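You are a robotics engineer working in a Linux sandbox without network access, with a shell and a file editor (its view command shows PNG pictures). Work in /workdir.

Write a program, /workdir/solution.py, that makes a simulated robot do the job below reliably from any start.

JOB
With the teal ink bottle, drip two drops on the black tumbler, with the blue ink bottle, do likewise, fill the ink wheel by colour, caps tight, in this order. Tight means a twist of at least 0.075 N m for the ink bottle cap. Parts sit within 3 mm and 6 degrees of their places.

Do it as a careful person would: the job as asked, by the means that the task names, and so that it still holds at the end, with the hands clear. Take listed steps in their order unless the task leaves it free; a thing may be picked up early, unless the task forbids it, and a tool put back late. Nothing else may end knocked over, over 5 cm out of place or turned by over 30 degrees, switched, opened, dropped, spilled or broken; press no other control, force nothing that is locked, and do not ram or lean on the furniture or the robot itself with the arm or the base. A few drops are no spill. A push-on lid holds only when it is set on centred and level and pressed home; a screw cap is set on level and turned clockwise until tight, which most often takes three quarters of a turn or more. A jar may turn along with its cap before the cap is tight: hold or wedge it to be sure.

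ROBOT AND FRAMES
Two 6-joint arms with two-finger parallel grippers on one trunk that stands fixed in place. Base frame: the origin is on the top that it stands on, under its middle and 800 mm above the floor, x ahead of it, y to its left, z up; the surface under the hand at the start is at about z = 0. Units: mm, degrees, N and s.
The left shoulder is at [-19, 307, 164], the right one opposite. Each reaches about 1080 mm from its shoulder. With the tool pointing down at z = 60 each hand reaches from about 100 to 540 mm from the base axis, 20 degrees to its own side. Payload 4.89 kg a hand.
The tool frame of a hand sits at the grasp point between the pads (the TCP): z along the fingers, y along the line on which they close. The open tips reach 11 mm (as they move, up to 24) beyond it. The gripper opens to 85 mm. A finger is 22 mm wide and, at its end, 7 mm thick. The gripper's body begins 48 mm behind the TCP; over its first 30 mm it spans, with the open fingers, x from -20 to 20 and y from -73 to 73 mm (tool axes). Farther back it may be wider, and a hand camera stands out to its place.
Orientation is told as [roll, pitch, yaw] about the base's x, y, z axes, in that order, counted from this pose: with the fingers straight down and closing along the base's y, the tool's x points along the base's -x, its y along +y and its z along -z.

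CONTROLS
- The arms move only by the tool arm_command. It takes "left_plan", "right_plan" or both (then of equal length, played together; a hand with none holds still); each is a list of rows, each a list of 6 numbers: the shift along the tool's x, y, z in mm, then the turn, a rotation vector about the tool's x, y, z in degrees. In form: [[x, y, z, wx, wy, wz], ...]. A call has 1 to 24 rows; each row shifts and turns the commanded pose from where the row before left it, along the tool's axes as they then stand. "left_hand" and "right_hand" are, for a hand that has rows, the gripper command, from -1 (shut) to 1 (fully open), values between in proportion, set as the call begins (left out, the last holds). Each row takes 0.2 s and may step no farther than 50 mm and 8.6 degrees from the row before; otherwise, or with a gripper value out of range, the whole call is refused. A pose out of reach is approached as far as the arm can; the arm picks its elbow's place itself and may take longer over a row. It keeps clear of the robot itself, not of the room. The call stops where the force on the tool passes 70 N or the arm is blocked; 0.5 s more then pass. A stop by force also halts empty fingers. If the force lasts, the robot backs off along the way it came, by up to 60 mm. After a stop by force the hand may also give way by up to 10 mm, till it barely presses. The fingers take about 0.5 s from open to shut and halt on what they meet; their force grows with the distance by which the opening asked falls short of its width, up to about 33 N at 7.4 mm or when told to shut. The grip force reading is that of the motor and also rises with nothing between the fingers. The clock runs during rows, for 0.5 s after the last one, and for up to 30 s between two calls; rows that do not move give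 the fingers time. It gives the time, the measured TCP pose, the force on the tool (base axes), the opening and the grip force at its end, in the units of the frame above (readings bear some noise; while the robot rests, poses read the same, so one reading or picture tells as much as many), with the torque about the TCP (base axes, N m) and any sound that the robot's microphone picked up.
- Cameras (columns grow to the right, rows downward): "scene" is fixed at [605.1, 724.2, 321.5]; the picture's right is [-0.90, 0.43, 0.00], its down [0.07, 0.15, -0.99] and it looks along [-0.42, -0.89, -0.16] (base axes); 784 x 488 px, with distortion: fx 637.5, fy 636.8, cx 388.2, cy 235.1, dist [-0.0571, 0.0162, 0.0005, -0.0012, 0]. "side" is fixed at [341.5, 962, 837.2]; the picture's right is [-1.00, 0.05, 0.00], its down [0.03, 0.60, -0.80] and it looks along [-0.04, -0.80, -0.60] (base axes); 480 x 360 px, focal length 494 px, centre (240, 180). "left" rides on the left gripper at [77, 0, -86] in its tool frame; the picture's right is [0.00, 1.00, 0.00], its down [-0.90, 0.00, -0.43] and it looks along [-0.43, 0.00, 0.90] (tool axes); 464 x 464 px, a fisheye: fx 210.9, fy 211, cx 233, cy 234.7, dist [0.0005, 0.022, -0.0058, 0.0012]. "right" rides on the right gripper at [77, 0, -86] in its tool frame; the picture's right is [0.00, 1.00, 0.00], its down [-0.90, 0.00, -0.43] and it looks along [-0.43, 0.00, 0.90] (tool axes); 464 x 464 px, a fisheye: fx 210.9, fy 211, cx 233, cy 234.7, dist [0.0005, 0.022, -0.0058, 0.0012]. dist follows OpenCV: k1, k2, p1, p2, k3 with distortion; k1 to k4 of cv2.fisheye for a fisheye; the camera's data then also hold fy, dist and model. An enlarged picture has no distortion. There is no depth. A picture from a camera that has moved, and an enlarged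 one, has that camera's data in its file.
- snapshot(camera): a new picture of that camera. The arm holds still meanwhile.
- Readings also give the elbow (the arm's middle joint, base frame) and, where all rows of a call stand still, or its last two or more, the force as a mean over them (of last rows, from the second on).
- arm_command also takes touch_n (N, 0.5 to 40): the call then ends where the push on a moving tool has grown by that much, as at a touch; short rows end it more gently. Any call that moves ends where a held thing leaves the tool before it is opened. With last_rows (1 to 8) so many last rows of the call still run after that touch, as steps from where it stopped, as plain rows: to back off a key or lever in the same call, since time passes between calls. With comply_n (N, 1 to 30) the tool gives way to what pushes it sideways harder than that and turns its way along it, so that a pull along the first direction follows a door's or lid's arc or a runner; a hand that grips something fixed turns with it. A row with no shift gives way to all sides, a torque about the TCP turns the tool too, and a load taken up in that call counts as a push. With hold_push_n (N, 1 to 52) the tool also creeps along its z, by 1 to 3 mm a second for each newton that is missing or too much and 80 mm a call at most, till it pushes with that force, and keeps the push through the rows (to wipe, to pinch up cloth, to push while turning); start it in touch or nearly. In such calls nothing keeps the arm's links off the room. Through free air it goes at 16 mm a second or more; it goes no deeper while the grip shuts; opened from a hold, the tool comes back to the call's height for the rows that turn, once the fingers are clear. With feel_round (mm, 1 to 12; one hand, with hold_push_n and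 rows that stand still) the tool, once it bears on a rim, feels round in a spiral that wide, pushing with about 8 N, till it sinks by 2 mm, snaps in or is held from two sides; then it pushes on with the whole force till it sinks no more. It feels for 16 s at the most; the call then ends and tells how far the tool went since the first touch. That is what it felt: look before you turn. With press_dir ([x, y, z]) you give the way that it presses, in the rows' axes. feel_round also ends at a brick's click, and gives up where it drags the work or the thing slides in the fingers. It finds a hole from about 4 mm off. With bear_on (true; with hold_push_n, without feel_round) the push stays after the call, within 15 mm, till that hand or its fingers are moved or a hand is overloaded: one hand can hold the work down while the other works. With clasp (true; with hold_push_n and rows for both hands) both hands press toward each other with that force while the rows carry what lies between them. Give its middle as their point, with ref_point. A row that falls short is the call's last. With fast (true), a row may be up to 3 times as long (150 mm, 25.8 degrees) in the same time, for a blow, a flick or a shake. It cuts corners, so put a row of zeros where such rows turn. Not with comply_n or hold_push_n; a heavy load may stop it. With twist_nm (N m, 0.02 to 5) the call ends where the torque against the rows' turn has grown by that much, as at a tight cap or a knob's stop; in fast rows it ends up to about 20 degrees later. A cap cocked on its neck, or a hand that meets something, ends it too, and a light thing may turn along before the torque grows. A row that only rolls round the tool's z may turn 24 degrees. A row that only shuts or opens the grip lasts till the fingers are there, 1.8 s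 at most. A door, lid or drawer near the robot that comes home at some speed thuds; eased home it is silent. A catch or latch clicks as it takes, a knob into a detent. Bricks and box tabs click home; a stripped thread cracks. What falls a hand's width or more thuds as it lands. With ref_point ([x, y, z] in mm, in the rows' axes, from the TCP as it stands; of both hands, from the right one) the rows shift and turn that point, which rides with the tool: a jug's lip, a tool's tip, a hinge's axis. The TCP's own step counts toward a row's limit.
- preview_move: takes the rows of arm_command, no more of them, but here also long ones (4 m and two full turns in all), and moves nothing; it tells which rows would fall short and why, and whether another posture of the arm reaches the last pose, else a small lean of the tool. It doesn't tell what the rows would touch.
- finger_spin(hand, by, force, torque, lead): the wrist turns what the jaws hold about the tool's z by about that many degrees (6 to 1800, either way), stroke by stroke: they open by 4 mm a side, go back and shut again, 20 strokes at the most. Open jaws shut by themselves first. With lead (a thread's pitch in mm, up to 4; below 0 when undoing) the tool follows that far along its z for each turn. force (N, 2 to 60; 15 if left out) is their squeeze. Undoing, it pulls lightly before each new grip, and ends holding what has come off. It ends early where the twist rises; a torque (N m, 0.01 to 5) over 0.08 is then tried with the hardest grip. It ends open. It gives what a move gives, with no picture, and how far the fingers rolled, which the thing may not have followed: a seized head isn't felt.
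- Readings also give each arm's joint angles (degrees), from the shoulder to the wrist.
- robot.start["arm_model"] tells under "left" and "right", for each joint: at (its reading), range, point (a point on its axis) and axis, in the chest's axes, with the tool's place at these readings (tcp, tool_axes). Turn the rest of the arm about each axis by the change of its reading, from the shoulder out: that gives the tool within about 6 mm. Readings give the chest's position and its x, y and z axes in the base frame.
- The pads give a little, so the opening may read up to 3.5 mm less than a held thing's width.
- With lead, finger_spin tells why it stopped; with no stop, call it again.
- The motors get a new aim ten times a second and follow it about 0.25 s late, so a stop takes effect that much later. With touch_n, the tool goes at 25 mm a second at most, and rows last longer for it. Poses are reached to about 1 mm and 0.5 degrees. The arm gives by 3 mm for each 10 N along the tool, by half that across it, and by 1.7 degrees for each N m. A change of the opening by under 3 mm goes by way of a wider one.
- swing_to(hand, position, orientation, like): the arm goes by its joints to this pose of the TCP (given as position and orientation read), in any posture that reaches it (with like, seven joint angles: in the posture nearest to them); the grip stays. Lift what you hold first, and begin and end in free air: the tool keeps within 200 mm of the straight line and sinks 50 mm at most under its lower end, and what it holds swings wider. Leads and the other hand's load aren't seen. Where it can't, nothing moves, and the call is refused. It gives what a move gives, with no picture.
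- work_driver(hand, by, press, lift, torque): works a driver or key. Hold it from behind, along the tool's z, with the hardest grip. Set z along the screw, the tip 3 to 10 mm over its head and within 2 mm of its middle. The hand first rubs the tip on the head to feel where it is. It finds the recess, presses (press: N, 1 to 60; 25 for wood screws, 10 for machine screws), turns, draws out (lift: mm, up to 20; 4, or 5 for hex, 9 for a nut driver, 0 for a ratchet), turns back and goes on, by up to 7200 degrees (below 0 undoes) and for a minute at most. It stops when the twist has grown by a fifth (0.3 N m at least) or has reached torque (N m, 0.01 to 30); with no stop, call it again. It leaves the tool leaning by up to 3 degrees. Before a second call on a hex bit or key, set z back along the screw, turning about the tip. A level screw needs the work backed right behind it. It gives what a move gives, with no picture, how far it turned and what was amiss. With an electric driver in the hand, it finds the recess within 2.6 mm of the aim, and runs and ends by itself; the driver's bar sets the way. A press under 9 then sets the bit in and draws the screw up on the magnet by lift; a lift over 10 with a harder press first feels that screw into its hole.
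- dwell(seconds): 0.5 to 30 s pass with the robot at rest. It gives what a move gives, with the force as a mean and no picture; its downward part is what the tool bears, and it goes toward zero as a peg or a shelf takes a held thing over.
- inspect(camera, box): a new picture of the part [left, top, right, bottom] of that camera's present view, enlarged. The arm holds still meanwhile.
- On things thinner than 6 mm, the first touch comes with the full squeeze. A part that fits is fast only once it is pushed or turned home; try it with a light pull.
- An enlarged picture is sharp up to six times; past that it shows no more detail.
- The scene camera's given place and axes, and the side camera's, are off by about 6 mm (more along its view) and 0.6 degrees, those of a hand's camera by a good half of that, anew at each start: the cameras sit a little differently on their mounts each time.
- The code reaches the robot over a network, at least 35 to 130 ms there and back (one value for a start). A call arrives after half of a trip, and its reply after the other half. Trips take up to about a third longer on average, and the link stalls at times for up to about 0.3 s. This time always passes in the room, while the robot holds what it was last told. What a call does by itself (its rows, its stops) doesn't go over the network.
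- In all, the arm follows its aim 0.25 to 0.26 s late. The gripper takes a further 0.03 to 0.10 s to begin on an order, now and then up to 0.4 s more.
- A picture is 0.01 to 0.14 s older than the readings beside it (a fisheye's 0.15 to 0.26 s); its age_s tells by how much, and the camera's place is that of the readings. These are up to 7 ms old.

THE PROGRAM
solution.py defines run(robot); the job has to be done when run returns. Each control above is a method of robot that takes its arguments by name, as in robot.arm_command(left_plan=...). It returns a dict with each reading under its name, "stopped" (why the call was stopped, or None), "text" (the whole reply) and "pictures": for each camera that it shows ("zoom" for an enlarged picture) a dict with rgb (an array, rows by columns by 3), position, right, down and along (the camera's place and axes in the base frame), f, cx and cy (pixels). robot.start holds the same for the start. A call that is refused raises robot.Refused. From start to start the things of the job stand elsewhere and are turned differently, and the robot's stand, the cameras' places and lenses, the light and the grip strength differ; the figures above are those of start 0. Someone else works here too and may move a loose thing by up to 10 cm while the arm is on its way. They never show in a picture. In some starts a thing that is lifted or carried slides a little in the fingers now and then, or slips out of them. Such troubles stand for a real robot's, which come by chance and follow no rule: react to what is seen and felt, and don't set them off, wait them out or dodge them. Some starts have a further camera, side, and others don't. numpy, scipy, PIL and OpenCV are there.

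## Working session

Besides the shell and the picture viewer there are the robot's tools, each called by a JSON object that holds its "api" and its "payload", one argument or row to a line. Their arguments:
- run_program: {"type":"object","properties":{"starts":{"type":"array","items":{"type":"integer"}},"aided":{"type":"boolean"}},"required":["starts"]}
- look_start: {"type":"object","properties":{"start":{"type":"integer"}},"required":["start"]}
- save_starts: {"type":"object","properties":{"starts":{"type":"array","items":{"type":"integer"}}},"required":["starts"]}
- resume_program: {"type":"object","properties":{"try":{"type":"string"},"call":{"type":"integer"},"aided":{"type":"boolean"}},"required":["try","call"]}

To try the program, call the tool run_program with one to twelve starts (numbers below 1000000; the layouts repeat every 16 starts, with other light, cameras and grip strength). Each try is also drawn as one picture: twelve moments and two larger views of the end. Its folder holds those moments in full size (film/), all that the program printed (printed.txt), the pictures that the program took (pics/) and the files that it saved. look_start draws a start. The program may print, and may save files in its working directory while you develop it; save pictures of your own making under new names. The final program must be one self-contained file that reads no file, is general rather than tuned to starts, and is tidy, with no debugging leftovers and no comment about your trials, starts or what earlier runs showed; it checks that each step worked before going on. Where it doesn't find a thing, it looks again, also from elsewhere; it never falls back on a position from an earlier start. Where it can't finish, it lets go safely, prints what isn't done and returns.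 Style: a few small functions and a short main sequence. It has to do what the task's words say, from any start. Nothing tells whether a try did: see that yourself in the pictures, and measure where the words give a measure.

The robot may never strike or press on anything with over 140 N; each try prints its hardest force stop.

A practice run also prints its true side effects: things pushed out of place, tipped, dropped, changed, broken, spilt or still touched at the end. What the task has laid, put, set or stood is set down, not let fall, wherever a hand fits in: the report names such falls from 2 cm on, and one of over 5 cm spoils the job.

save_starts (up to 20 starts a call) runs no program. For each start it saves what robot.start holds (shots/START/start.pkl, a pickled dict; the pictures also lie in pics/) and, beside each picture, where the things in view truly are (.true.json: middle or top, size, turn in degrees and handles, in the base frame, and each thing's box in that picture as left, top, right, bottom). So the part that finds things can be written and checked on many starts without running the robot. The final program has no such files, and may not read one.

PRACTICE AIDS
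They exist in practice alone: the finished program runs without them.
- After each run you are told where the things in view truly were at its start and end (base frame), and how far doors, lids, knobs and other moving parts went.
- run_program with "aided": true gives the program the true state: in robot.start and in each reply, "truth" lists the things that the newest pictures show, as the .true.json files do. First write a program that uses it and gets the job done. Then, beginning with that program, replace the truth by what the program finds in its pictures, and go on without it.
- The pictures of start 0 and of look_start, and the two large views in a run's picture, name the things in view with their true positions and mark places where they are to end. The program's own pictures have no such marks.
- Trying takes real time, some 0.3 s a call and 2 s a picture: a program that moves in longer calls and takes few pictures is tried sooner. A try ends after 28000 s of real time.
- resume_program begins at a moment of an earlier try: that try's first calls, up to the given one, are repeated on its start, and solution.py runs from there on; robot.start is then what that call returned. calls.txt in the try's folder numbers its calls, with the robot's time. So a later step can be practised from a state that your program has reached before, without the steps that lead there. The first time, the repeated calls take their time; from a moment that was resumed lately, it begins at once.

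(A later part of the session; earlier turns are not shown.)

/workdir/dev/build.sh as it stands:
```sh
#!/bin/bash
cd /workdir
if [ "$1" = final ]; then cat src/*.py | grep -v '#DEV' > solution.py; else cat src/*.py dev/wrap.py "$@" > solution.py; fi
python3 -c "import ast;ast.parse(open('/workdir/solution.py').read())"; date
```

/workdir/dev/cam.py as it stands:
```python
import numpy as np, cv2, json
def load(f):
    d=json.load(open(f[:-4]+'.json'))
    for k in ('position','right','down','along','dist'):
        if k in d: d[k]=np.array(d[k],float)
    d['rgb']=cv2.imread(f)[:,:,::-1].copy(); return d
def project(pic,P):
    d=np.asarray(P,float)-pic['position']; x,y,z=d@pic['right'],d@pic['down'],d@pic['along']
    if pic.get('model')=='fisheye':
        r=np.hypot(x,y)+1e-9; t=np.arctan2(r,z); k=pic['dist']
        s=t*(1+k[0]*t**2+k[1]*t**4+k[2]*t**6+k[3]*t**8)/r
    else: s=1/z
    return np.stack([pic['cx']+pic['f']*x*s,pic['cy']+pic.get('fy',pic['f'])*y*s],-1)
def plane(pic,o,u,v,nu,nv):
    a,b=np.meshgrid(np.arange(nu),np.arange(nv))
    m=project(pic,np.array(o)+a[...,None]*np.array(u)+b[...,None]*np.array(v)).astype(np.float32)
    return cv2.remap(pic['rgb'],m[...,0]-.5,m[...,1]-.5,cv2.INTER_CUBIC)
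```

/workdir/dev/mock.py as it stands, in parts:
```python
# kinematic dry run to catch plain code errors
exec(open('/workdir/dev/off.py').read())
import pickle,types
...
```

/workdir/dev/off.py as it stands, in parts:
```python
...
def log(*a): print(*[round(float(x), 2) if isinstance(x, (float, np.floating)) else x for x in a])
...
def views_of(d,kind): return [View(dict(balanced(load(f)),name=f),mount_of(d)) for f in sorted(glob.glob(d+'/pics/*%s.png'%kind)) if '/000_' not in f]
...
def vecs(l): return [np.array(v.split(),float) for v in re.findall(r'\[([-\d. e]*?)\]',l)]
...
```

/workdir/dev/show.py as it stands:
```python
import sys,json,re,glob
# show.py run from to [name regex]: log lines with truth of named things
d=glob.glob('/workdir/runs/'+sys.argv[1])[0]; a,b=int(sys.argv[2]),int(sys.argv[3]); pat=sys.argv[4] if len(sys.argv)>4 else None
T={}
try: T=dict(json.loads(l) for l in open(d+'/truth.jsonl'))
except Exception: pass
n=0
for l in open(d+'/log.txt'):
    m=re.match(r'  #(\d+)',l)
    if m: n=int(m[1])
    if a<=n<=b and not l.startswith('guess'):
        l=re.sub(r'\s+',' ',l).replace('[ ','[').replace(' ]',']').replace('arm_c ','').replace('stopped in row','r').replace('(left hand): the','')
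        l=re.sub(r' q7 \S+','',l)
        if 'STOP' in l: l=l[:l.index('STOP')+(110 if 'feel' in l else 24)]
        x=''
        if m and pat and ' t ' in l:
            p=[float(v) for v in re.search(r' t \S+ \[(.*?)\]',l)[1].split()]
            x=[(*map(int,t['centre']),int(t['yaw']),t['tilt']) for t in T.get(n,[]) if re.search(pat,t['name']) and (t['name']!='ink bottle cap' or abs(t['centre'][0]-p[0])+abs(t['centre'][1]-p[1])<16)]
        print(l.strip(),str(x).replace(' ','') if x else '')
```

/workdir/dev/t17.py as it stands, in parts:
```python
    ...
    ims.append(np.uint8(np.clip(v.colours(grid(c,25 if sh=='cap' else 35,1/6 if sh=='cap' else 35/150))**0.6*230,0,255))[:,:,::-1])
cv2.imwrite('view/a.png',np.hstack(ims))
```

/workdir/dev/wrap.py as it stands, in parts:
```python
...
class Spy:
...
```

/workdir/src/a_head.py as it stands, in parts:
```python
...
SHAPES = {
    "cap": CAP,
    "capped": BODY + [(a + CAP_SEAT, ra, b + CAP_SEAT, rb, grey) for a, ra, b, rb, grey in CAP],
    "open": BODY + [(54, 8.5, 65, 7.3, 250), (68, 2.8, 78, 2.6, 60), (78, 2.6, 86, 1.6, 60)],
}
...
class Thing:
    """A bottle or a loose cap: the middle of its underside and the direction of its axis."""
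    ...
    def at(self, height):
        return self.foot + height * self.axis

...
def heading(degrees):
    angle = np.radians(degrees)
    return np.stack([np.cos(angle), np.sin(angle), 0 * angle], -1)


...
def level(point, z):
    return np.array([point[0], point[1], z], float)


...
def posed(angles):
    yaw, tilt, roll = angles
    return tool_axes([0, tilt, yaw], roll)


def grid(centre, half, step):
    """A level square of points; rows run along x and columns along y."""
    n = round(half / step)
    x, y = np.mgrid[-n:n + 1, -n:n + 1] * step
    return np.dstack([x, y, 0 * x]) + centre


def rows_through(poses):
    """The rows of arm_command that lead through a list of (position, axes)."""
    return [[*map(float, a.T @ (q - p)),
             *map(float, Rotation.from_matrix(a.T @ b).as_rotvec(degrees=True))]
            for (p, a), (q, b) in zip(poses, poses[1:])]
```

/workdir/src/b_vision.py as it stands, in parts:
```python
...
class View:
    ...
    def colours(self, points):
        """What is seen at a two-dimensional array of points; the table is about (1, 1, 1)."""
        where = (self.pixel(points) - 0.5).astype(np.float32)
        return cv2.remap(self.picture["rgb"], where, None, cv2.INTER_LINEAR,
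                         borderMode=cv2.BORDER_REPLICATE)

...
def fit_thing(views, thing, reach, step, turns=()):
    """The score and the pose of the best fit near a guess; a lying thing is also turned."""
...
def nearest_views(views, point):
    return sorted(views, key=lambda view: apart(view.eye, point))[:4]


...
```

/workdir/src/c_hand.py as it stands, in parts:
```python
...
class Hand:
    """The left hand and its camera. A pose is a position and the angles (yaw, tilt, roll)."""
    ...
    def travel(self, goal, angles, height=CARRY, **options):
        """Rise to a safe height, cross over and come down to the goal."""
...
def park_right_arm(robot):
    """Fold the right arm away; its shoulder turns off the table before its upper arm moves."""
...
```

```bash
cd /workdir; python3 dev/show.py 025_start43 80 104 'teal' | cut -c1-200; python3 dev/show.py 025_start42 239 248 'pink' | cut -c1-200
```

```text
#80 plan=3 t 134.9 [326.3 -325.5 201.3] [-0.2 0.2 69.9] F [-0.8 0.3 0.6] M 0.04 w 85.2 g 0.1 [(226,-210,43,-168,0)]
#81 inspect 
colour [300. -397.5 0.] 0.43 [298.6 -398.36 0.] [1. 0. 0.1 0.59 0. 0. 0. 0. 0. 0.05] gold 0 
#82 plan=8 hand=35.0 t 137.5 [224.9 -210.8 135.5] [0.3 -0.1 69.9] F [0. -0.4 -0.3] M 0.0 w 35.2 g 0.1 [(226,-210,43,-168,0)]
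#83 inspect 
locate open teal 0.63 [225. -211.25 0.] [225.9 -211.3 0.] [0. 0. 1.] 
#84 plan=2 t 138.8 [226.5 -211.4 114.4] [0.3 -0.1 69.9] F [0.2 -1. 0.4] M 0.04 w 35.2 g 0.0 [(226,-210,43,-168,0)]
#85 plan=9 touch_n=5 t 141.2 [225.7 -211.4 79.1] [0.3 -0.1 69.9] F [0.1 -0.8 0.1] M 0.0 w 35.2 g 0.0 [(226,-210,43,-168,0)]
#86 plan=1 hand=0.0 t 142.3 [225.7 -211.5 78.7] [0.3 -0.1 69.9] F [-0.1 0. 0.6] M -0.04 w 14.7 g 40.0 [(226,-210,44,-168,0)]
#87 plan=6 t 144.1 [225.2 -211.3 189.6] [0.3 -0.1 69.9] F [0. 0.2 -1.] M 0.0 w 14.7 g 39.7 [(225,-210,155,-168,0)]
#88 plan=17 t 148.2 [182.3 -14.7 101.4] [0.1 -0.1 -20.] F [-0.8 -0.2 -1.1] M 0.02 w 14.7 g 40.0 [(184,-15,66,102,0)]
#89 plan=2 t 149.2 [181.2 -15.8 100.3] [0.1 -0.1 -20.] F [-0.6 -0.4 -0.5] M 0.0 w 14.7 g 40.1 [(182,-16,65,102,0)]
#90 plan=2 t 150.2 [181.2 -15.8 100.3] [0.1 -0.1 -20.] F [0.1 0.2 -1.2] M 0.01 w 14.7 g 40.0 [(182,-16,65,102,0)]
#91 plan=7 touch_n=3 t 152.0 [181.4 -16. 78.2] [0.1 -0.1 -20.] F [1. 0.4 1.3] M -0.02 w 14.7 g 40.3 STOP r 6  force on the t [(183,-16,43,102,0)]
#92 plan=1 hand=30.7 t 153.0 [181.5 -16. 78.1] [0.1 -0.1 -20.] F [0.1 0.3 -1.] M 0.0 w 30.6 g 0.1 [(183,-16,43,102,0)]
#93 plan=4 t 154.3 [181.4 -14.4 135.3] [0.1 -0.1 -20.] F [-0.7 0. -0.2] M -0.02 w 30.6 g 0.0 [(183,-16,43,102,0)]
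#94 plan=2 hand=46.0 t 155.3 [181.2 -15.5 135.2] [0.1 -0.1 -20.] F [-0.1 0.1 -0.2] M -0.03 w 46.5 g 0.1 [(183,-16,43,102,0)]
#95 inspect 
locate open teal 0.51 [181.47 -15.08 0.] [181.26 -16.15 0.] [0. 0. 1.] 
#96 plan=11 t 158.4 [185.8 -18.5 124.4] [-0.6 70.2 -20.5] F [-0.1 -0.8 0.2] M -0.03 w 46.5 g 0.1 [(183,-16,43,102,0)]
#97 plan=2 t 159.4 [185.9 -17.4 113.9] [-0.6 70.2 -20.4] F [0.5 0.3 -1.] M 0.04 w 46.5 g 0.0 [(183,-16,43,102,0)]
#98 plan=18 touch_n=5 t 163.6 [185.3 -18.4 32.7] [-0.6 70.2 -20.4] F [-0.3 -0.1 0.2] M -0.02 w 46.5 g 0.1 [(183,-16,43,102,0)]
#99 plan=1 hand=26.0 t 165.2 [185.4 -18.5 32.7] [-0.6 70.1 -20.5] F [0.6 0.3 0.3] M 0.0 w 27.5 g 3.7 [(182,-17,43,102,0)]
#100 plan=8 t 166.7 [185.7 -18.1 107.2] [-1.1 69.9 -20.9] F [0.5 0.2 -0.9] M -0.02 w 26.1 g 0.1 STOP r 5  held thing lef [(134,9,19,66,84)]
TROUBLE r 5  held thing left the tool; the commanded pose is now the measured one 
#101 plan=1 hand=33.1 t 167.5 [185.8 -18.1 107.1] [-1.1 69.9 -20.9] F [0.2 0.1 -0.2] M -0.02 w 33.0 g 0.0 [(144,4,14,61,91)]
#102 plan=6 t 169.3 [185.8 -17.7 219.5] [0.2 70. -19.6] F [0.1 0.2 0.] M -0.05 w 33.0 g 0.1 [(144,4,14,61,91)]
#103 plan=14 hand=85.0 t 172.6 [301.3 98.5 260.1] [0.1 0. -0.1] F [0. -0.7 -0.2] M 0.0 w 85.2 g 0.0 [(144,4,14,61,91)]
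#104 snapshot 
#239 plan=9 touch_n=9 t 364.7 [470.6 -181.1 88.6] [-0.1 -0.3 -49.7] F [-0.9 0.2 0.9] M 0.02 w 21.8 g 44.1 STOP r 9  force on the t [(187,-413,43,-103,0)]
seat green 0.1 
#240 plan=1 hand=28.8 t 365.6 [470.6 -181.1 88.5] [-0.1 -0.3 -49.7] F [0.2 -1. 0.1] M -0.01 w 29.2 g 0.2 [(187,-413,43,-103,0)]
#241 plan=22 hand=35.0 t 370.6 [189.5 -410.3 135.4] [0. 0. -149.8] F [0.2 0.8 0.4] M 0.01 w 34.9 g 0.1 [(187,-413,43,-103,0)]
#242 inspect 
locate capped pink 0.58 [190. -411.25 0.] [187.17 -412.82 0.] [0. 0. 1.] 
#243 plan=2 t 371.9 [186. -414.2 117.5] [0.1 0. -149.8] F [0.8 -0.2 0.7] M -0.01 w 34.9 g 0.0 [(187,-413,43,-103,0)]
#244 plan=2 t 372.9 [187.8 -412.7 117.4] [0.1 0. -149.8] F [0.1 0.2 0.] M 0.02 w 34.9 g 0.1 [(187,-413,43,-103,0)]
#245 plan=10 touch_n=5 t 374.6 [188.9 -413. 93.6] [0. 0. -149.8] F [-0.3 0.6 -0.2] M -0.02 w 34.9 g 0.2 [(187,-413,43,-103,0)]
#246 plan=1 hand=0.0 t 375.6 [188.9 -413. 93.9] [0. 0. -149.8] F [0.1 0.4 0.8] M 0.01 w 12.2 g 43.6 [(187,-414,43,-102,1)]
TROUBLE the fingers have missed 
#247 plan=1 hand=19.2 t 376.6 [188.9 -412.9 93.8] [0. 0. -149.8] F [0.9 -0.4 0.5] M 0.02 w 19.2 g 0.0 [(187,-413,43,-102,0)]
#248 plan=6 t 378.3 [188.2 -412.1 218.6] [0. 0. -150.3] F [-0.9 -0.1 0.3] M 0.0 w 19.2 g 0.1 [(187,-413,43,-102,0)]
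```

```bash
cd /workdir && python3 dev/show.py 025_start34 313 318 'cap' | cut -c1-200; python3 dev/show.py 025_start37 347 350 'cap' | cut -c1-200;  python3 dev/show.py 025_start37 369 372 'cap' | cut -c1-200; python3 dev/show.py 025_start38 317 320 'cap' | cut -c1-200; for r in 38 42 36; do echo == $r; grep -E 'hand=(1[6-9]|2[0-9]|34)\.|^blot|TROUBLE|locate open' runs/025_start$r/log.txt | grep -vE 'plan=([3-9]|[12][0-9])' | awk '/^blot/{printf "[B%s] ",$2;next} /TROUBLE|locate/{printf "\n";next} {for(i=1;i<=NF;i++){if($i~/^hand=/)h=substr($i,6); if($i=="g")g=$(i+1); if($i=="w")w=$(i+1)}; if (w>26 && g>0.5) printf "%s:%s ",h,g}' | grep . ; grep -m1 'hand=0.0' runs/025_start$r/log.txt | grep -o ' g [0-9.]*'; done | cut -c1-900
```

```text
#313 plan=24 hold_push_n=40 twist_nm=0.13 t 500.2 [374. -163.9 105.8] [0.1 0.5 87.7] F [-1.3 1.5 3.9] M -0.02 w 12.5 g 30.1 STOP r 6  torque grew by [(374,-165,85,108,1)]
tight red True 0.3 
#314 plan=2 hand=15.0 t 501.2 [374.3 -164. 107.5] [0.1 0.5 87.7] F [0.1 0.3 -0.2] M 0.01 w 14.8 g 0.1 [(373,-164,85,108,0)]
#315 plan=4 hand=15.0 t 502.6 [404.5 -144. 133.9] [-0.3 0.1 89.8] F [0.1 1. -0.4] M 0.02 w 14.8 g 0.2 [(406,-143,85,-59,0)]
#316 plan=2 t 503.6 [407. -143.9 133.2] [-0.4 0.1 89.8] F [-0.3 0. 0.8] M 0.0 w 14.8 g 0.1 [(406,-143,85,-59,0)]
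#317 plan=8 touch_n=3 t 505.0 [408.3 -143.7 122.4] [-0.3 0.1 89.8] F [0.2 0.2 1.9] M 0.04 w 14.8 g 0.4 STOP r 4  force on the t [(406,-143,85,-59,0)]
TROUBLE the cap of the orange bottle is not where it should be 
#318 plan=1 hand=21.8 t 505.9 [408.2 -143.5 122.1] [-0.3 0.1 89.8] F [-0.2 -0.7 0.1] M -0.03 w 21.4 g 0.1 [(406,-143,85,-59,0)]
#347 plan=2 hand=15.0 t 570.8 [374.2 -190.5 108.4] [-0.1 0.1 88.2] F [0. 0.1 0.3] M -0.02 w 14.7 g 0.1 [(373,-187,85,-126,0)]
#348 plan=4 hand=15.0 t 572.2 [359.2 -148.7 131.3] [-0.1 0.2 89.6] F [0.6 -0.1 -0.2] M 0.0 w 14.7 g 0.1 [(360,-149,85,-60,0)]
#349 plan=2 t 573.2 [359. -149.7 133.4] [-0.1 0.1 89.6] F [1. 0.8 0.7] M -0.02 w 14.7 g 0.0 [(360,-149,85,-60,0)]
#350 plan=8 touch_n=3 t 574.6 [357.6 -149.2 122.] [-0.1 0.1 89.6] F [-0.6 0.2 1.4] M -0.02 w 14.7 g 0.3 STOP r 4  force on the t [(360,-150,85,-60,0)]
TROUBLE the cap of the white bottle is not where it should be 
#369 inspect 
wheel 0.34 [416.67 -150.25 19.65] [0.44 0.52 0.49 0.41 0. 0.58 0.41 0.42 0.34] 
#370 plan=24 hand=15.0 t 620.1 [353.6 -150. 156.8] [0.3 -0.3 -4.8] F [0.1 -0.1 0.] M 0.0 w 15.0 g 0.1 [(360,-149,85,-60,0)]
#371 plan=14 hand=15.0 t 623.4 [360.2 -149.9 134.5] [-0.3 -0.1 90.1] F [-0.2 -0.4 0.2] M 0.0 w 15.0 g 0.0 [(360,-149,85,-60,0)]
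#372 plan=9 touch_n=3 t 625.0 [361.5 -151. 122.] [-0.2 -0.1 90.1] F [0.3 -0.1 1.2] M -0.01 w 15.0 g 0.0 STOP r 5  force on the t [(360,-149,85,-60,0)]
TROUBLE the cap of the white bottle is not where it should be 
#317 plan=4 hand=15.0 t 544.2 [468.6 -219.7 133.9] [0. 0. 89.8] F [1. 0.2 0.] M 0.01 w 14.9 g 0.1 [(471,-220,86,172,0)]
#318 plan=2 t 545.2 [470.7 -219.1 134.1] [0. 0. 89.8] F [0.7 0.2 0.9] M 0.02 w 14.9 g 0.1 [(471,-220,86,172,0)]
#319 plan=2 t 546.2 [469.8 -219.5 132.8] [0. 0. 89.8] F [-0.3 -0.1 -0.3] M 0.0 w 14.9 g 0.0 [(471,-220,86,172,0)]
#320 plan=8 touch_n=3 t 547.6 [469.5 -219.4 122.7] [-0.1 0. 89.8] F [0.3 -0.3 1.] M 0.01 w 14.9 g 0.1 STOP r 4  force on the t [(471,-220,86,172,0)]
TROUBLE the cap of the teal bottle is not where it should be 
== 38
26.0:3.9 25.7:7.4 25.5:7.2 25.2:7.4 25.0:11.8 [B0.03] 24.8:11.8 [B0.03] 24.5:11.8 24.2:11.2 24.0:16.4 [B0.65] 23.8:16.2 23.5:20.9 [B0.56] 
26.0:5.0 25.7:5.1 25.5:11.2 [B0.62] 25.2:10.8 25.0:11.2 24.8:11.4 24.5:16.5 [B0.53] 
 g 44.5
== 42
26.0:3.9 25.7:3.9 25.5:7.8 [B0.53] 25.2:7.6 25.0:7.0 24.8:7.7 24.5:11.4 [B0.02] 24.2:12.0 [B0.02] 24.0:11.3 23.8:11.3 23.5:17.2 [B0.44] 
26.0:3.7 25.7:3.5 25.5:6.9 [B0.68] 25.2:6.6 25.0:7.1 24.8:7.3 24.5:12.0 [B0.58] 
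 g 44.1
== 36
26.0:2.5 25.6:6.0 25.9:3.6 25.7:3.7 25.4:3.5 25.2:3.3 24.9:7.6 [B0.02] 24.7:8.2 [B0.01] 24.4:8.2 24.1:8.0 23.9:7.8 23.7:8.0 23.4:8.9 [B0.6] 23.2:8.9 22.9:12.1 [B0.02] 22.7:12.0 [B0.03] 22.4:11.8 22.2:12.0 21.9:15.0 [B0.39] 
26.0:4.4 25.7:4.2 25.5:3.8 25.2:4.3 25.0:4.2 24.8:4.5 24.5:8.3 [B0.02] 24.2:8.7 [B0.02] 24.0:8.5 23.8:8.4 23.5:9.0 23.3:9.0 23.0:11.4 [B0.36] 22.8:11.9 22.5:11.6 22.2:11.4 22.0:14.0 [B0.59] 
 g 30.4
```

```bash
cd /workdir && python3 dev/show.py 025_start38 58 76 | cut -c1-130; cat > dev/t18.py <<'E'
exec(open('/workdir/dev/off.py').read())
rows=[]
for r in sys.argv[1:]:
    d=glob.glob('/workdir/runs/'+r)[0]
    near,far=vecs([l for l in open(d+'/log.txt') if l.startswith('tumbler')][0])
    a,y=np.mgrid[-65:65:0.75,0:220:0.5]; a=np.radians(a)
    ims=[]
    for v in views_of(d,'left')[6:]:
        if abs(v.eye[1]-120)>60: continue
        a0=np.arctan2(v.eye[0]-350,v.eye[2]-96)
        P=np.dstack([350+37.5*np.sin(a+a0),near[1]+5+y,96+37.5*np.cos(a+a0)])
        im=np.uint8(np.clip(v.colours(P)**0.6*255,0,255))[:,:,::-1].copy(); cv2.putText(im,r,(3,12),0,0.4,(0,255,255)); rows.append(im)
while len(rows)%3: rows.append(rows[0]*0)
cv2.imwrite('view/a.png',np.vstack([np.hstack(rows[i:i+3]) for i in range(0,len(rows),3)]))
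E
python3 dev/t18.py 025_start42 025_start38 025_start41 025_start37
```

```text
#58 plan=2 hand=46.0 t 96.2 [181. -12.8 134.9] [-0.2 0.1 -19.8] F [-0.2 0.2 0.1] M -0.04 w 45.9 g 0.0 
#59 inspect 
locate open teal 0.59 [181.43 -13.2 0.] [180.18 -12.93 0.] [0. 0. 1.] 
#60 plan=11 t 99.4 [184.9 -14.7 124.6] [0.6 70.1 -19.7] F [1.1 -0.3 -0.5] M -0.01 w 45.9 g 0.0 
#61 plan=2 t 100.4 [185. -14.6 113.7] [0.6 70.1 -19.6] F [-0.6 0.3 0.4] M -0.01 w 45.9 g 0.1 
#62 plan=18 touch_n=5 t 104.7 [185.4 -15.1 32.2] [0.6 70. -19.6] F [0.6 0.3 0.7] M -0.02 w 45.9 g 0.0 
#63 plan=1 hand=26.0 t 105.8 [185.3 -15. 32.6] [0.6 70.1 -19.6] F [0.1 1.1 0.3] M 0.02 w 27.5 g 3.9 
#64 plan=8 t 108.0 [185.7 -14.5 190.9] [0.6 70.1 -19.6] F [-0.7 0.4 -0.4] M 0.0 w 27.5 g 7.9 
#65 plan=5 t 109.6 [332.2 55.7 264.7] [0. 70.1 -0.5] F [0.1 -0.5 0.3] M 0.0 w 27.5 g 8.0 
#66 plan=24 t 115.0 [332.8 56.8 236.4] [-29.8 -66.6 -148.3] F [-0.5 -0.4 -0.5] M -0.02 w 27.5 g 7.4 
#67 plan=2 t 116.0 [332.8 56.8 236.4] [-29.9 -66.5 -148.2] F [0.2 0.4 0.2] M 0.01 w 27.5 g 7.3 
#68 inspect 
#69 plan=1 hand=25.7 t 117.3 [332.8 56.8 236.4] [-29.9 -66.5 -148.2] F [0.2 0.5 0.] M -0.01 w 27.5 g 7.4 
#70 plan=1 hand=25.5 t 118.1 [332.8 56.8 236.4] [-29.9 -66.5 -148.2] F [-0.3 -0.2 -0.4] M 0.03 w 27.5 g 7.2 
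#71 plan=1 hand=25.2 t 118.9 [332.8 56.8 236.4] [-29.9 -66.5 -148.2] F [0.8 0.1 -0.8] M 0.03 w 27.5 g 7.4 
#72 plan=1 hand=25.0 t 119.7 [332.8 56.8 236.3] [-29.9 -66.5 -148.2] F [0.2 0.8 0.3] M -0.01 w 27.5 g 11.8 
#73 inspect 
blot 0.03 11.8 
#74 plan=1 hand=24.8 t 120.9 [332.8 56.8 236.3] [-29.9 -66.5 -148.2] F [0.4 -0.1 -0.6] M 0.03 w 27.5 g 11.8 
#75 inspect 
blot 0.03 11.8 
#76 plan=1 hand=24.5 t 122.2 [332.8 56.8 236.3] [-29.9 -66.5 -148.2] F [0.2 0.5 -0.4] M 0.02 w 27.5 g 11.8 
```

View /workdir/view/a.png

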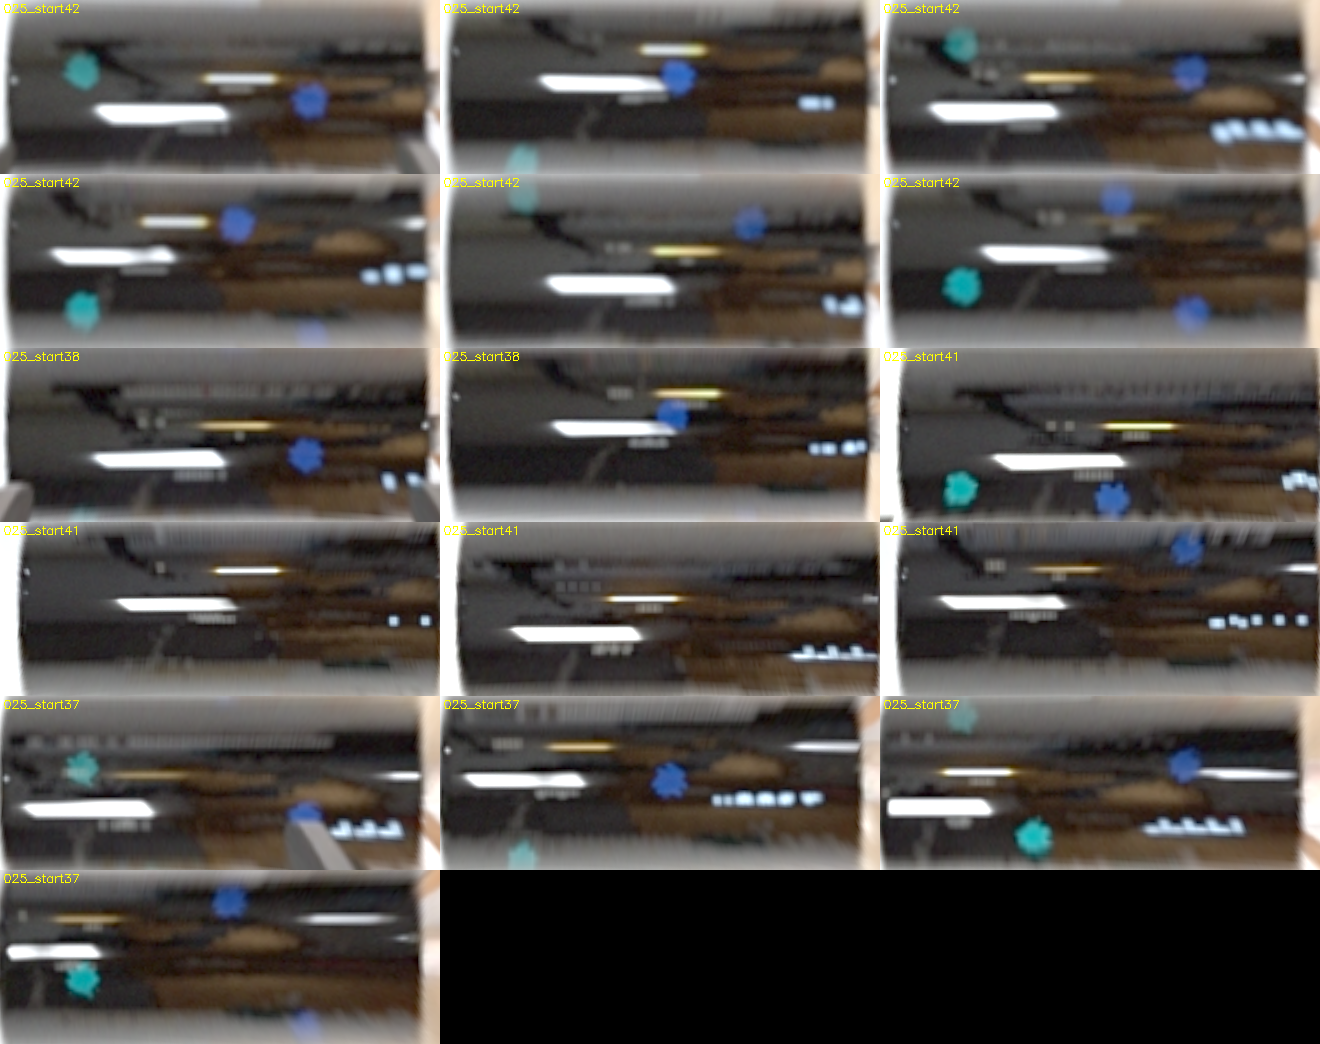

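```bash
cd /workdir && cat > dev/t19.py <<'E'
exec(open('/workdir/dev/off.py').read())
d='/workdir/runs/025_start43'; V=views_of(d,'left'); print(len(V))
ims=[]
for views in (V[12:18],V[18:24]):
    nv=nearest_views(views,[144,4,0])
    for v in nv: ims.append(np.uint8(np.clip(v.colours(grid(np.array([150,0,14]),75,0.5))*220,0,255))[:,:,::-1])
    for shape in SHAPES:
        lying=Thing(shape,np.array([144,4,0.]),heading(0)); lying.foot=level(lying.at(-lying.length/2),lying.radius)
        s,t=fit_thing(nv,lying,43,1.25,range(0,360,15)); print(shape,s,t.at(43),t.axis,[round(fit_thing([v],t,4,1.25,range(-8,9,4))[0],2) for v in nv])
d='/workdir/runs/025_start42'; V=views_of(d,'left')
for v in nearest_views(V[6:12],[187,-413,0])[:2]: ims.append(np.uint8(np.clip(v.colours(grid(np.array([187,-413,60]),225,1.5))*220,0,255))[:,:,::-1])
cv2.imwrite('view/a.png',np.vstack([np.hstack(ims[:4]+ims[8:9]),np.hstack(ims[4:8]+ims[9:])]))
E
python3 dev/t19.py; grep -B1 -A1 'touch_n=5.*STOP' runs/025_start42/log.txt | cut -c1-150 | grep STOP; ls runs/025_start42/film; grep -n 'right' runs/025_start42/log.txt | head -5 | cut -c1-100; sed -n 1,8p runs/025_start42/calls.txt | cut -c1-200
```

```text
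24
cap 0.5516815781593323 [156.13 -35.83  10.6 ] [-0.71 -0.71  0.  ] [0.51, 0.64, 0.65, 0.6]
capped 0.3782634735107422 [152.03  -2.21  14.2 ] [-0.87  0.5   0.  ] [0.39, 0.34, 0.42, 0.49]
open 0.4554581940174103 [141.44   3.73  14.2 ] [-0.87  0.5   0.  ] [0.65, 0.56, 0.5, 0.31]
cap 0.5088368654251099 [97.77 27.97 10.6 ] [-0.87  0.5   0.  ] [0.49, 0.56, 0.59, 0.47]
capped 0.3703499436378479 [153.51  -1.77  14.2 ] [-0.87  0.5   0.  ] [0.32, 0.36, 0.58, 0.35]
open 0.4382511079311371 [141.87   4.14  14.2 ] [-0.87  0.5   0.  ] [0.57, 0.67, 0.41, 0.39]
00_0s.png
01_29s.png
02_64s.png
03_87s.png
04_113s.png
05_145s.png
06_185s.png
07_233s.png
08_289s.png
09_357s.png
10_443s.png
11_525s.png
3:  #3 arm_c right_plan=24 t 7.6 [400.9  -0.8 299.5] [0. 0. 0.] F [-0.2  0.1  0.7] M 0.0 w 85.4 g 0.
4:  #4 arm_c right_plan=13 t 10.8 [400.7  -0.9 299.3] [0. 0. 0.] F [-0.4  0.4 -0.6] M -0.01 w 85.4 g
1 1.2 s arm_command
2 2.2 s dwell
3 7.6 s arm_command
4 10.8 s arm_command
5 12.3 s arm_command
6 12.7 s snapshot
7 14.6 s arm_command
8 15.0 s snapshot
```

View /workdir/view/a.png

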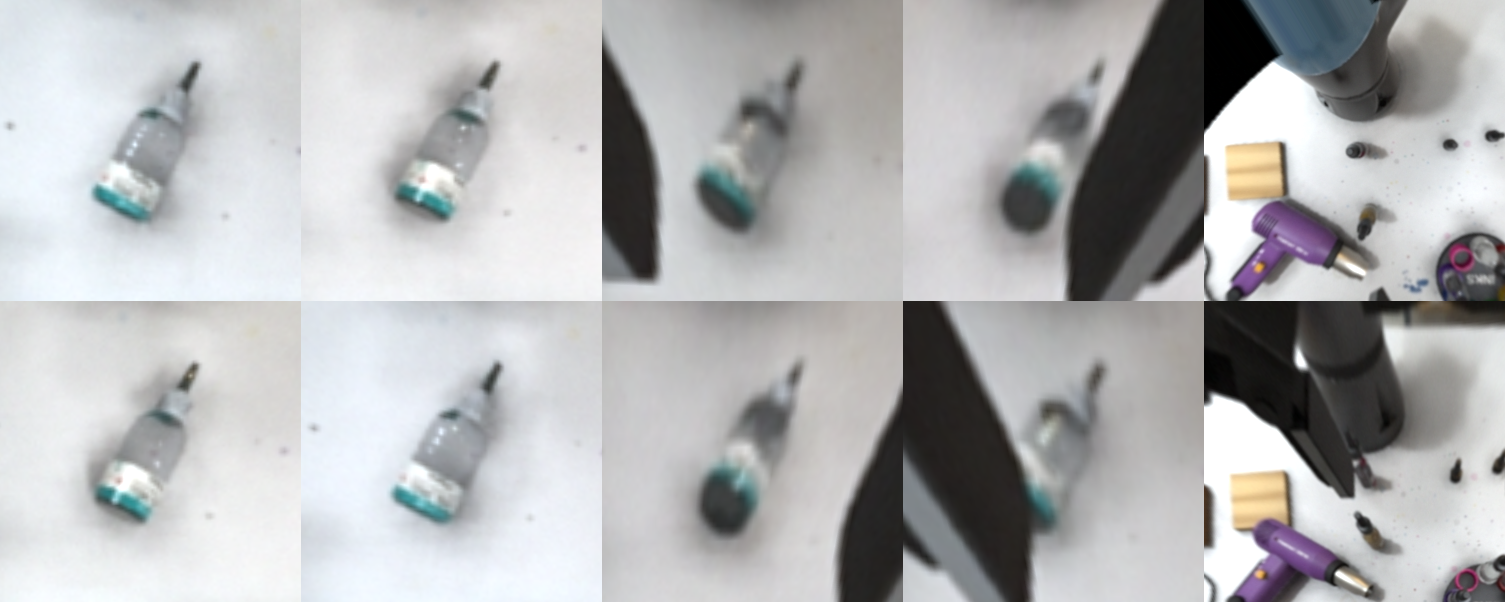

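View /workdir/runs/025_start42/film.png

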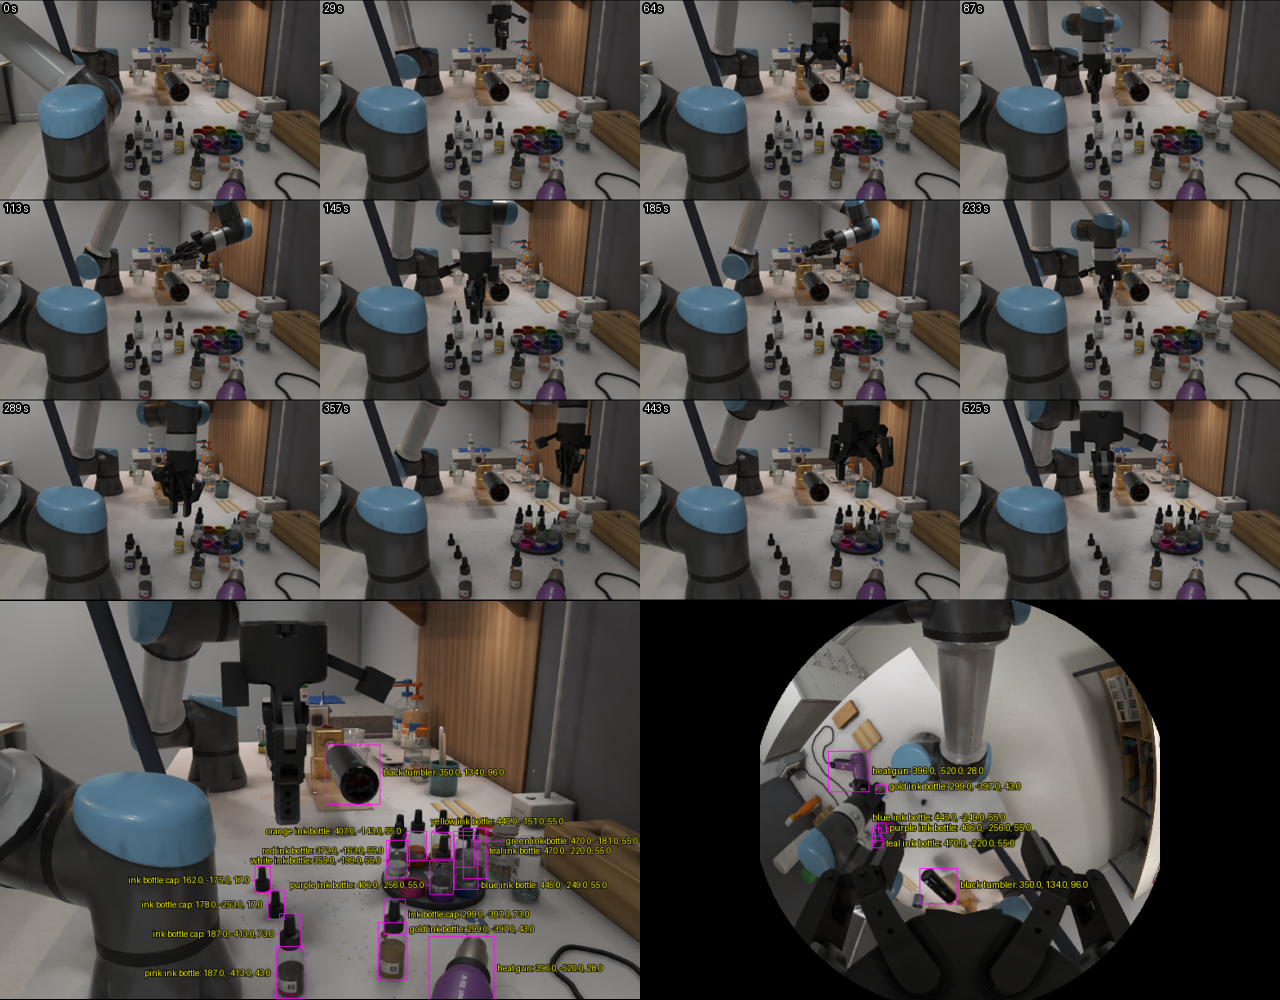

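```bash
cd /workdir && grep 'touch_n=5' runs/025_start42/log.txt | tail -4 | cut -c1-160; cat > dev/e26.py <<'E'

def run(robot):
    robot = Spy(robot)
    hand = Hand(robot)
    hand.travel(np.array([400, 0, 300]), (0, 0, 0), 300)
    park_right_arm(robot)
    hand.travel(np.array([200, -400, 230]), (-60, 0, 0), 230, width=35)
    print(hand.reading['left_joint angles'], hand.reading['left_elbow'])
    for xy in ((187, -413), (150, -450), (187, -480), (260, -470), (130, -380), (140, -300), (110, -250), (100, -120), (100, 0)):
        for yaw in (-150, -60, 30):
            poses = [(hand.position, hand.axes)] + [(level(xy, z), posed((yaw, 0, 0))) for z in (230, 135, 100, 76, 50, 26)]
            print(xy, yaw, robot.preview_move(left_plan=rows_through(poses))['text'][:420].replace('\n', ' '))
E
dev/build.sh dev/e26.py
```

```text
  #245 arm_c plan=10 touch_n=5 t 374.6 [ 188.9 -413.    93.6] [   0.     0.  -149.8] F [-0.3  0.6 -0.2] M -0.02 w 34.9 g 0.2 q7 -77.7  
  #267 arm_c plan=10 touch_n=5 t 421.6 [ 187.3 -413.9  101. ] [ -0.1  -0.1 160.3] F [-0.7 -0.1  0.4] M 0.0 w 35.3 g 0.0 q7 -127.5  
  #291 arm_c plan=10 touch_n=5 t 471.4 [ 185.4 -412.6   99.4] [  0.2  -0.1 180. ] F [ 0.2  0.2 -0.6] M -0.04 w 35.3 g 0.1 q7 -107.8  
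  #314 arm_c plan=10 touch_n=5 t 520.9 [ 187.3 -413.1   95.8] [   0.     0.3 -179.9] F [0.3 0.4 0.2] M -0.01 w 35.2 g 0.1 q7 -107.6  
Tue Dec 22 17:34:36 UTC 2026
```

{"api": "run_program", "payload": {
  "starts": [42],
  "aided": true
}}

```text
start 42: the program ran to its end; ended at 15 s after 32 calls; force stops 0; side effects: none; picture: runs/026_start42/film.png
truly, at the start (base frame, mm): teal ink bottle middle [211.0, -201.0, 43.0], turned -71.0 degrees; black tumbler middle [350.0, 135.0, 96.0], turned 0.0 degrees; blue ink bottle middle [227.0, -276.0, 43.0], turned -69.0 degrees; red ink bottle middle [279.0, -148.0, 43.0], turned -98.0 degrees; orange ink bottle middle [390.0, -333.0, 43.0], turned -44.0 degrees; yellow ink bottle middle [294.0, -239.0, 43.0], turned -122.0 degrees; green ink bottle middle [321.0, -343.0, 43.0], turned 80.0 degrees; purple ink bottle middle [157.0, -302.0, 43.0], turned -97.0 degrees; pink ink bottle middle [187.0, -413.0, 43.0], turned -103.0 degrees; white ink bottle middle [187.0, -132.0, 43.0], turned -86.0 degrees; ink bottle cap middle [162.0, -175.0, 17.0], turned -90.0 degrees; ink bottle cap middle [178.0, -253.0, 17.0], turned -88.0 degrees; ink bottle cap middle [157.0, -302.0, 73.0], turned -97.0 degrees; ink bottle cap middle [279.0, -148.0, 73.0], turned -98.0 degrees; ink bottle cap middle [294.0, -239.0, 73.0], turned -122.0 degrees; ink bottle cap middle [321.0, -343.0, 73.0], turned 80.0 degrees
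truly, at the end (base frame, mm): teal ink bottle middle [211.0, -201.0, 43.0], turned -71.0 degrees; black tumbler middle [350.0, 135.0, 96.0], turned 179.0 degrees; blue ink bottle middle [227.0, -276.0, 43.0], turned -69.0 degrees; red ink bottle middle [279.0, -148.0, 43.0], turned -98.0 degrees; orange ink bottle middle [390.0, -333.0, 43.0], turned -44.0 degrees; yellow ink bottle middle [294.0, -239.0, 43.0], turned -122.0 degrees; green ink bottle middle [321.0, -343.0, 43.0], turned 80.0 degrees; purple ink bottle middle [157.0, -302.0, 43.0], turned -97.0 degrees; pink ink bottle middle [187.0, -413.0, 43.0], turned -103.0 degrees; white ink bottle middle [187.0, -132.0, 43.0], turned -86.0 degrees; ink bottle cap middle [162.0, -175.0, 17.0], turned -90.0 degrees; ink bottle cap middle [178.0, -253.0, 17.0], turned -88.0 degrees; ink bottle cap middle [187.0, -413.0, 73.0], turned -103.0 degrees; ink bottle cap middle [299.0, -397.0, 73.0], turned -106.0 degrees; ink bottle cap middle [157.0, -302.0, 73.0], turned -97.0 degrees; ink bottle cap middle [321.0, -343.0, 73.0], turned 80.0 degrees
 -60 left hand would fall short: row 1, 2, 4, 5, 6 (row 1: joint 3 at its end (1 is at the shoulder); short by 43.0 mm and 0.0 degrees; no clear posture reaches the last pose from here; it does with the tool turned by [-14.0, 4.0, 0.0] degrees about the base axes)
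(187, -480) 30 left hand would fall short: row 1, 2, 5, 6 (row 1: joint 3 at its end (1 is at the shoulder); short by 41.0 mm and 44.0 degrees; no clear posture reaches the last pose from here)
(260, -470) -150 left hand would fall short: row 1, 2, 3 (row 1: joint 3 at its end (1 is at the shoulder); short by 47.0 mm and 44.0 degrees; another posture of the arm reaches the last pose)
(260, -470) -60 left hand would fall short: row 1, 2 (row 1: joint 3 at its end (1 is at the shoulder); short by 51.0 mm and 0.0 degrees; another posture of the arm reaches the last pose)
(260, -470) 30 left hand would fall short: row 1, 2, 3 (row 1: joint 3 at its end (1 is at the shoulder); short by 48.0 mm and 44.0 degrees; another posture of the arm reaches the last pose)
(130, -380) -150 left hand would fall short: row 2, 3, 4, 5, 6 (row 2: the arm would meet the other arm; short by 89.0 mm and 0.0 degrees; no clear posture reaches the last pose from here)
(130, -380) -60 left hand would fall short: row 1, 2, 3, 4, 5, 6 (row 1: the arm would meet the other arm; short by 15.0 mm and 0.0 degrees; no clear posture reaches the last pose from here)
(130, -380) 30 left hand would fall short: row 2, 3, 4, 5, 6 (row 2: the arm would meet the other arm; short by 89.0 mm and 0.0 degrees; no clear posture reaches the last pose from here)
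(140, -300) -150 every row is in reach
(140, -300) -60 left hand would fall short: row 3, 4, 5, 6 (row 3: the arm would meet the other arm; short by 9.0 mm and 0.0 degrees; no clear posture reaches the last pose from here; it does with the tool turned by [-14.0, 4.0, 0.0] degrees about the base axes)
(140, -300) 30 left hand would fall short: row 2, 3, 4, 5, 6 (row 2: the arm would meet the other arm; short by 16.0 mm and 0.0 degrees; no clear posture reaches the last pose from here; it does with the tool turned by [-13.0, -7.0, 0.0] degrees about the base axes)
(110, -250) -150 every row is in reach
(110, -250) -60 every row is in reach
(110, -250) 30 every row is in reach
(100, -120) -150 every row is in reach
(100, -120) -60 every row is in reach
(100, -120) 30 every row is in reach
(100, 0) -150 every row is in reach
(100, 0) -60 every row is in reach
(100, 0) 30 every row is in reach
```

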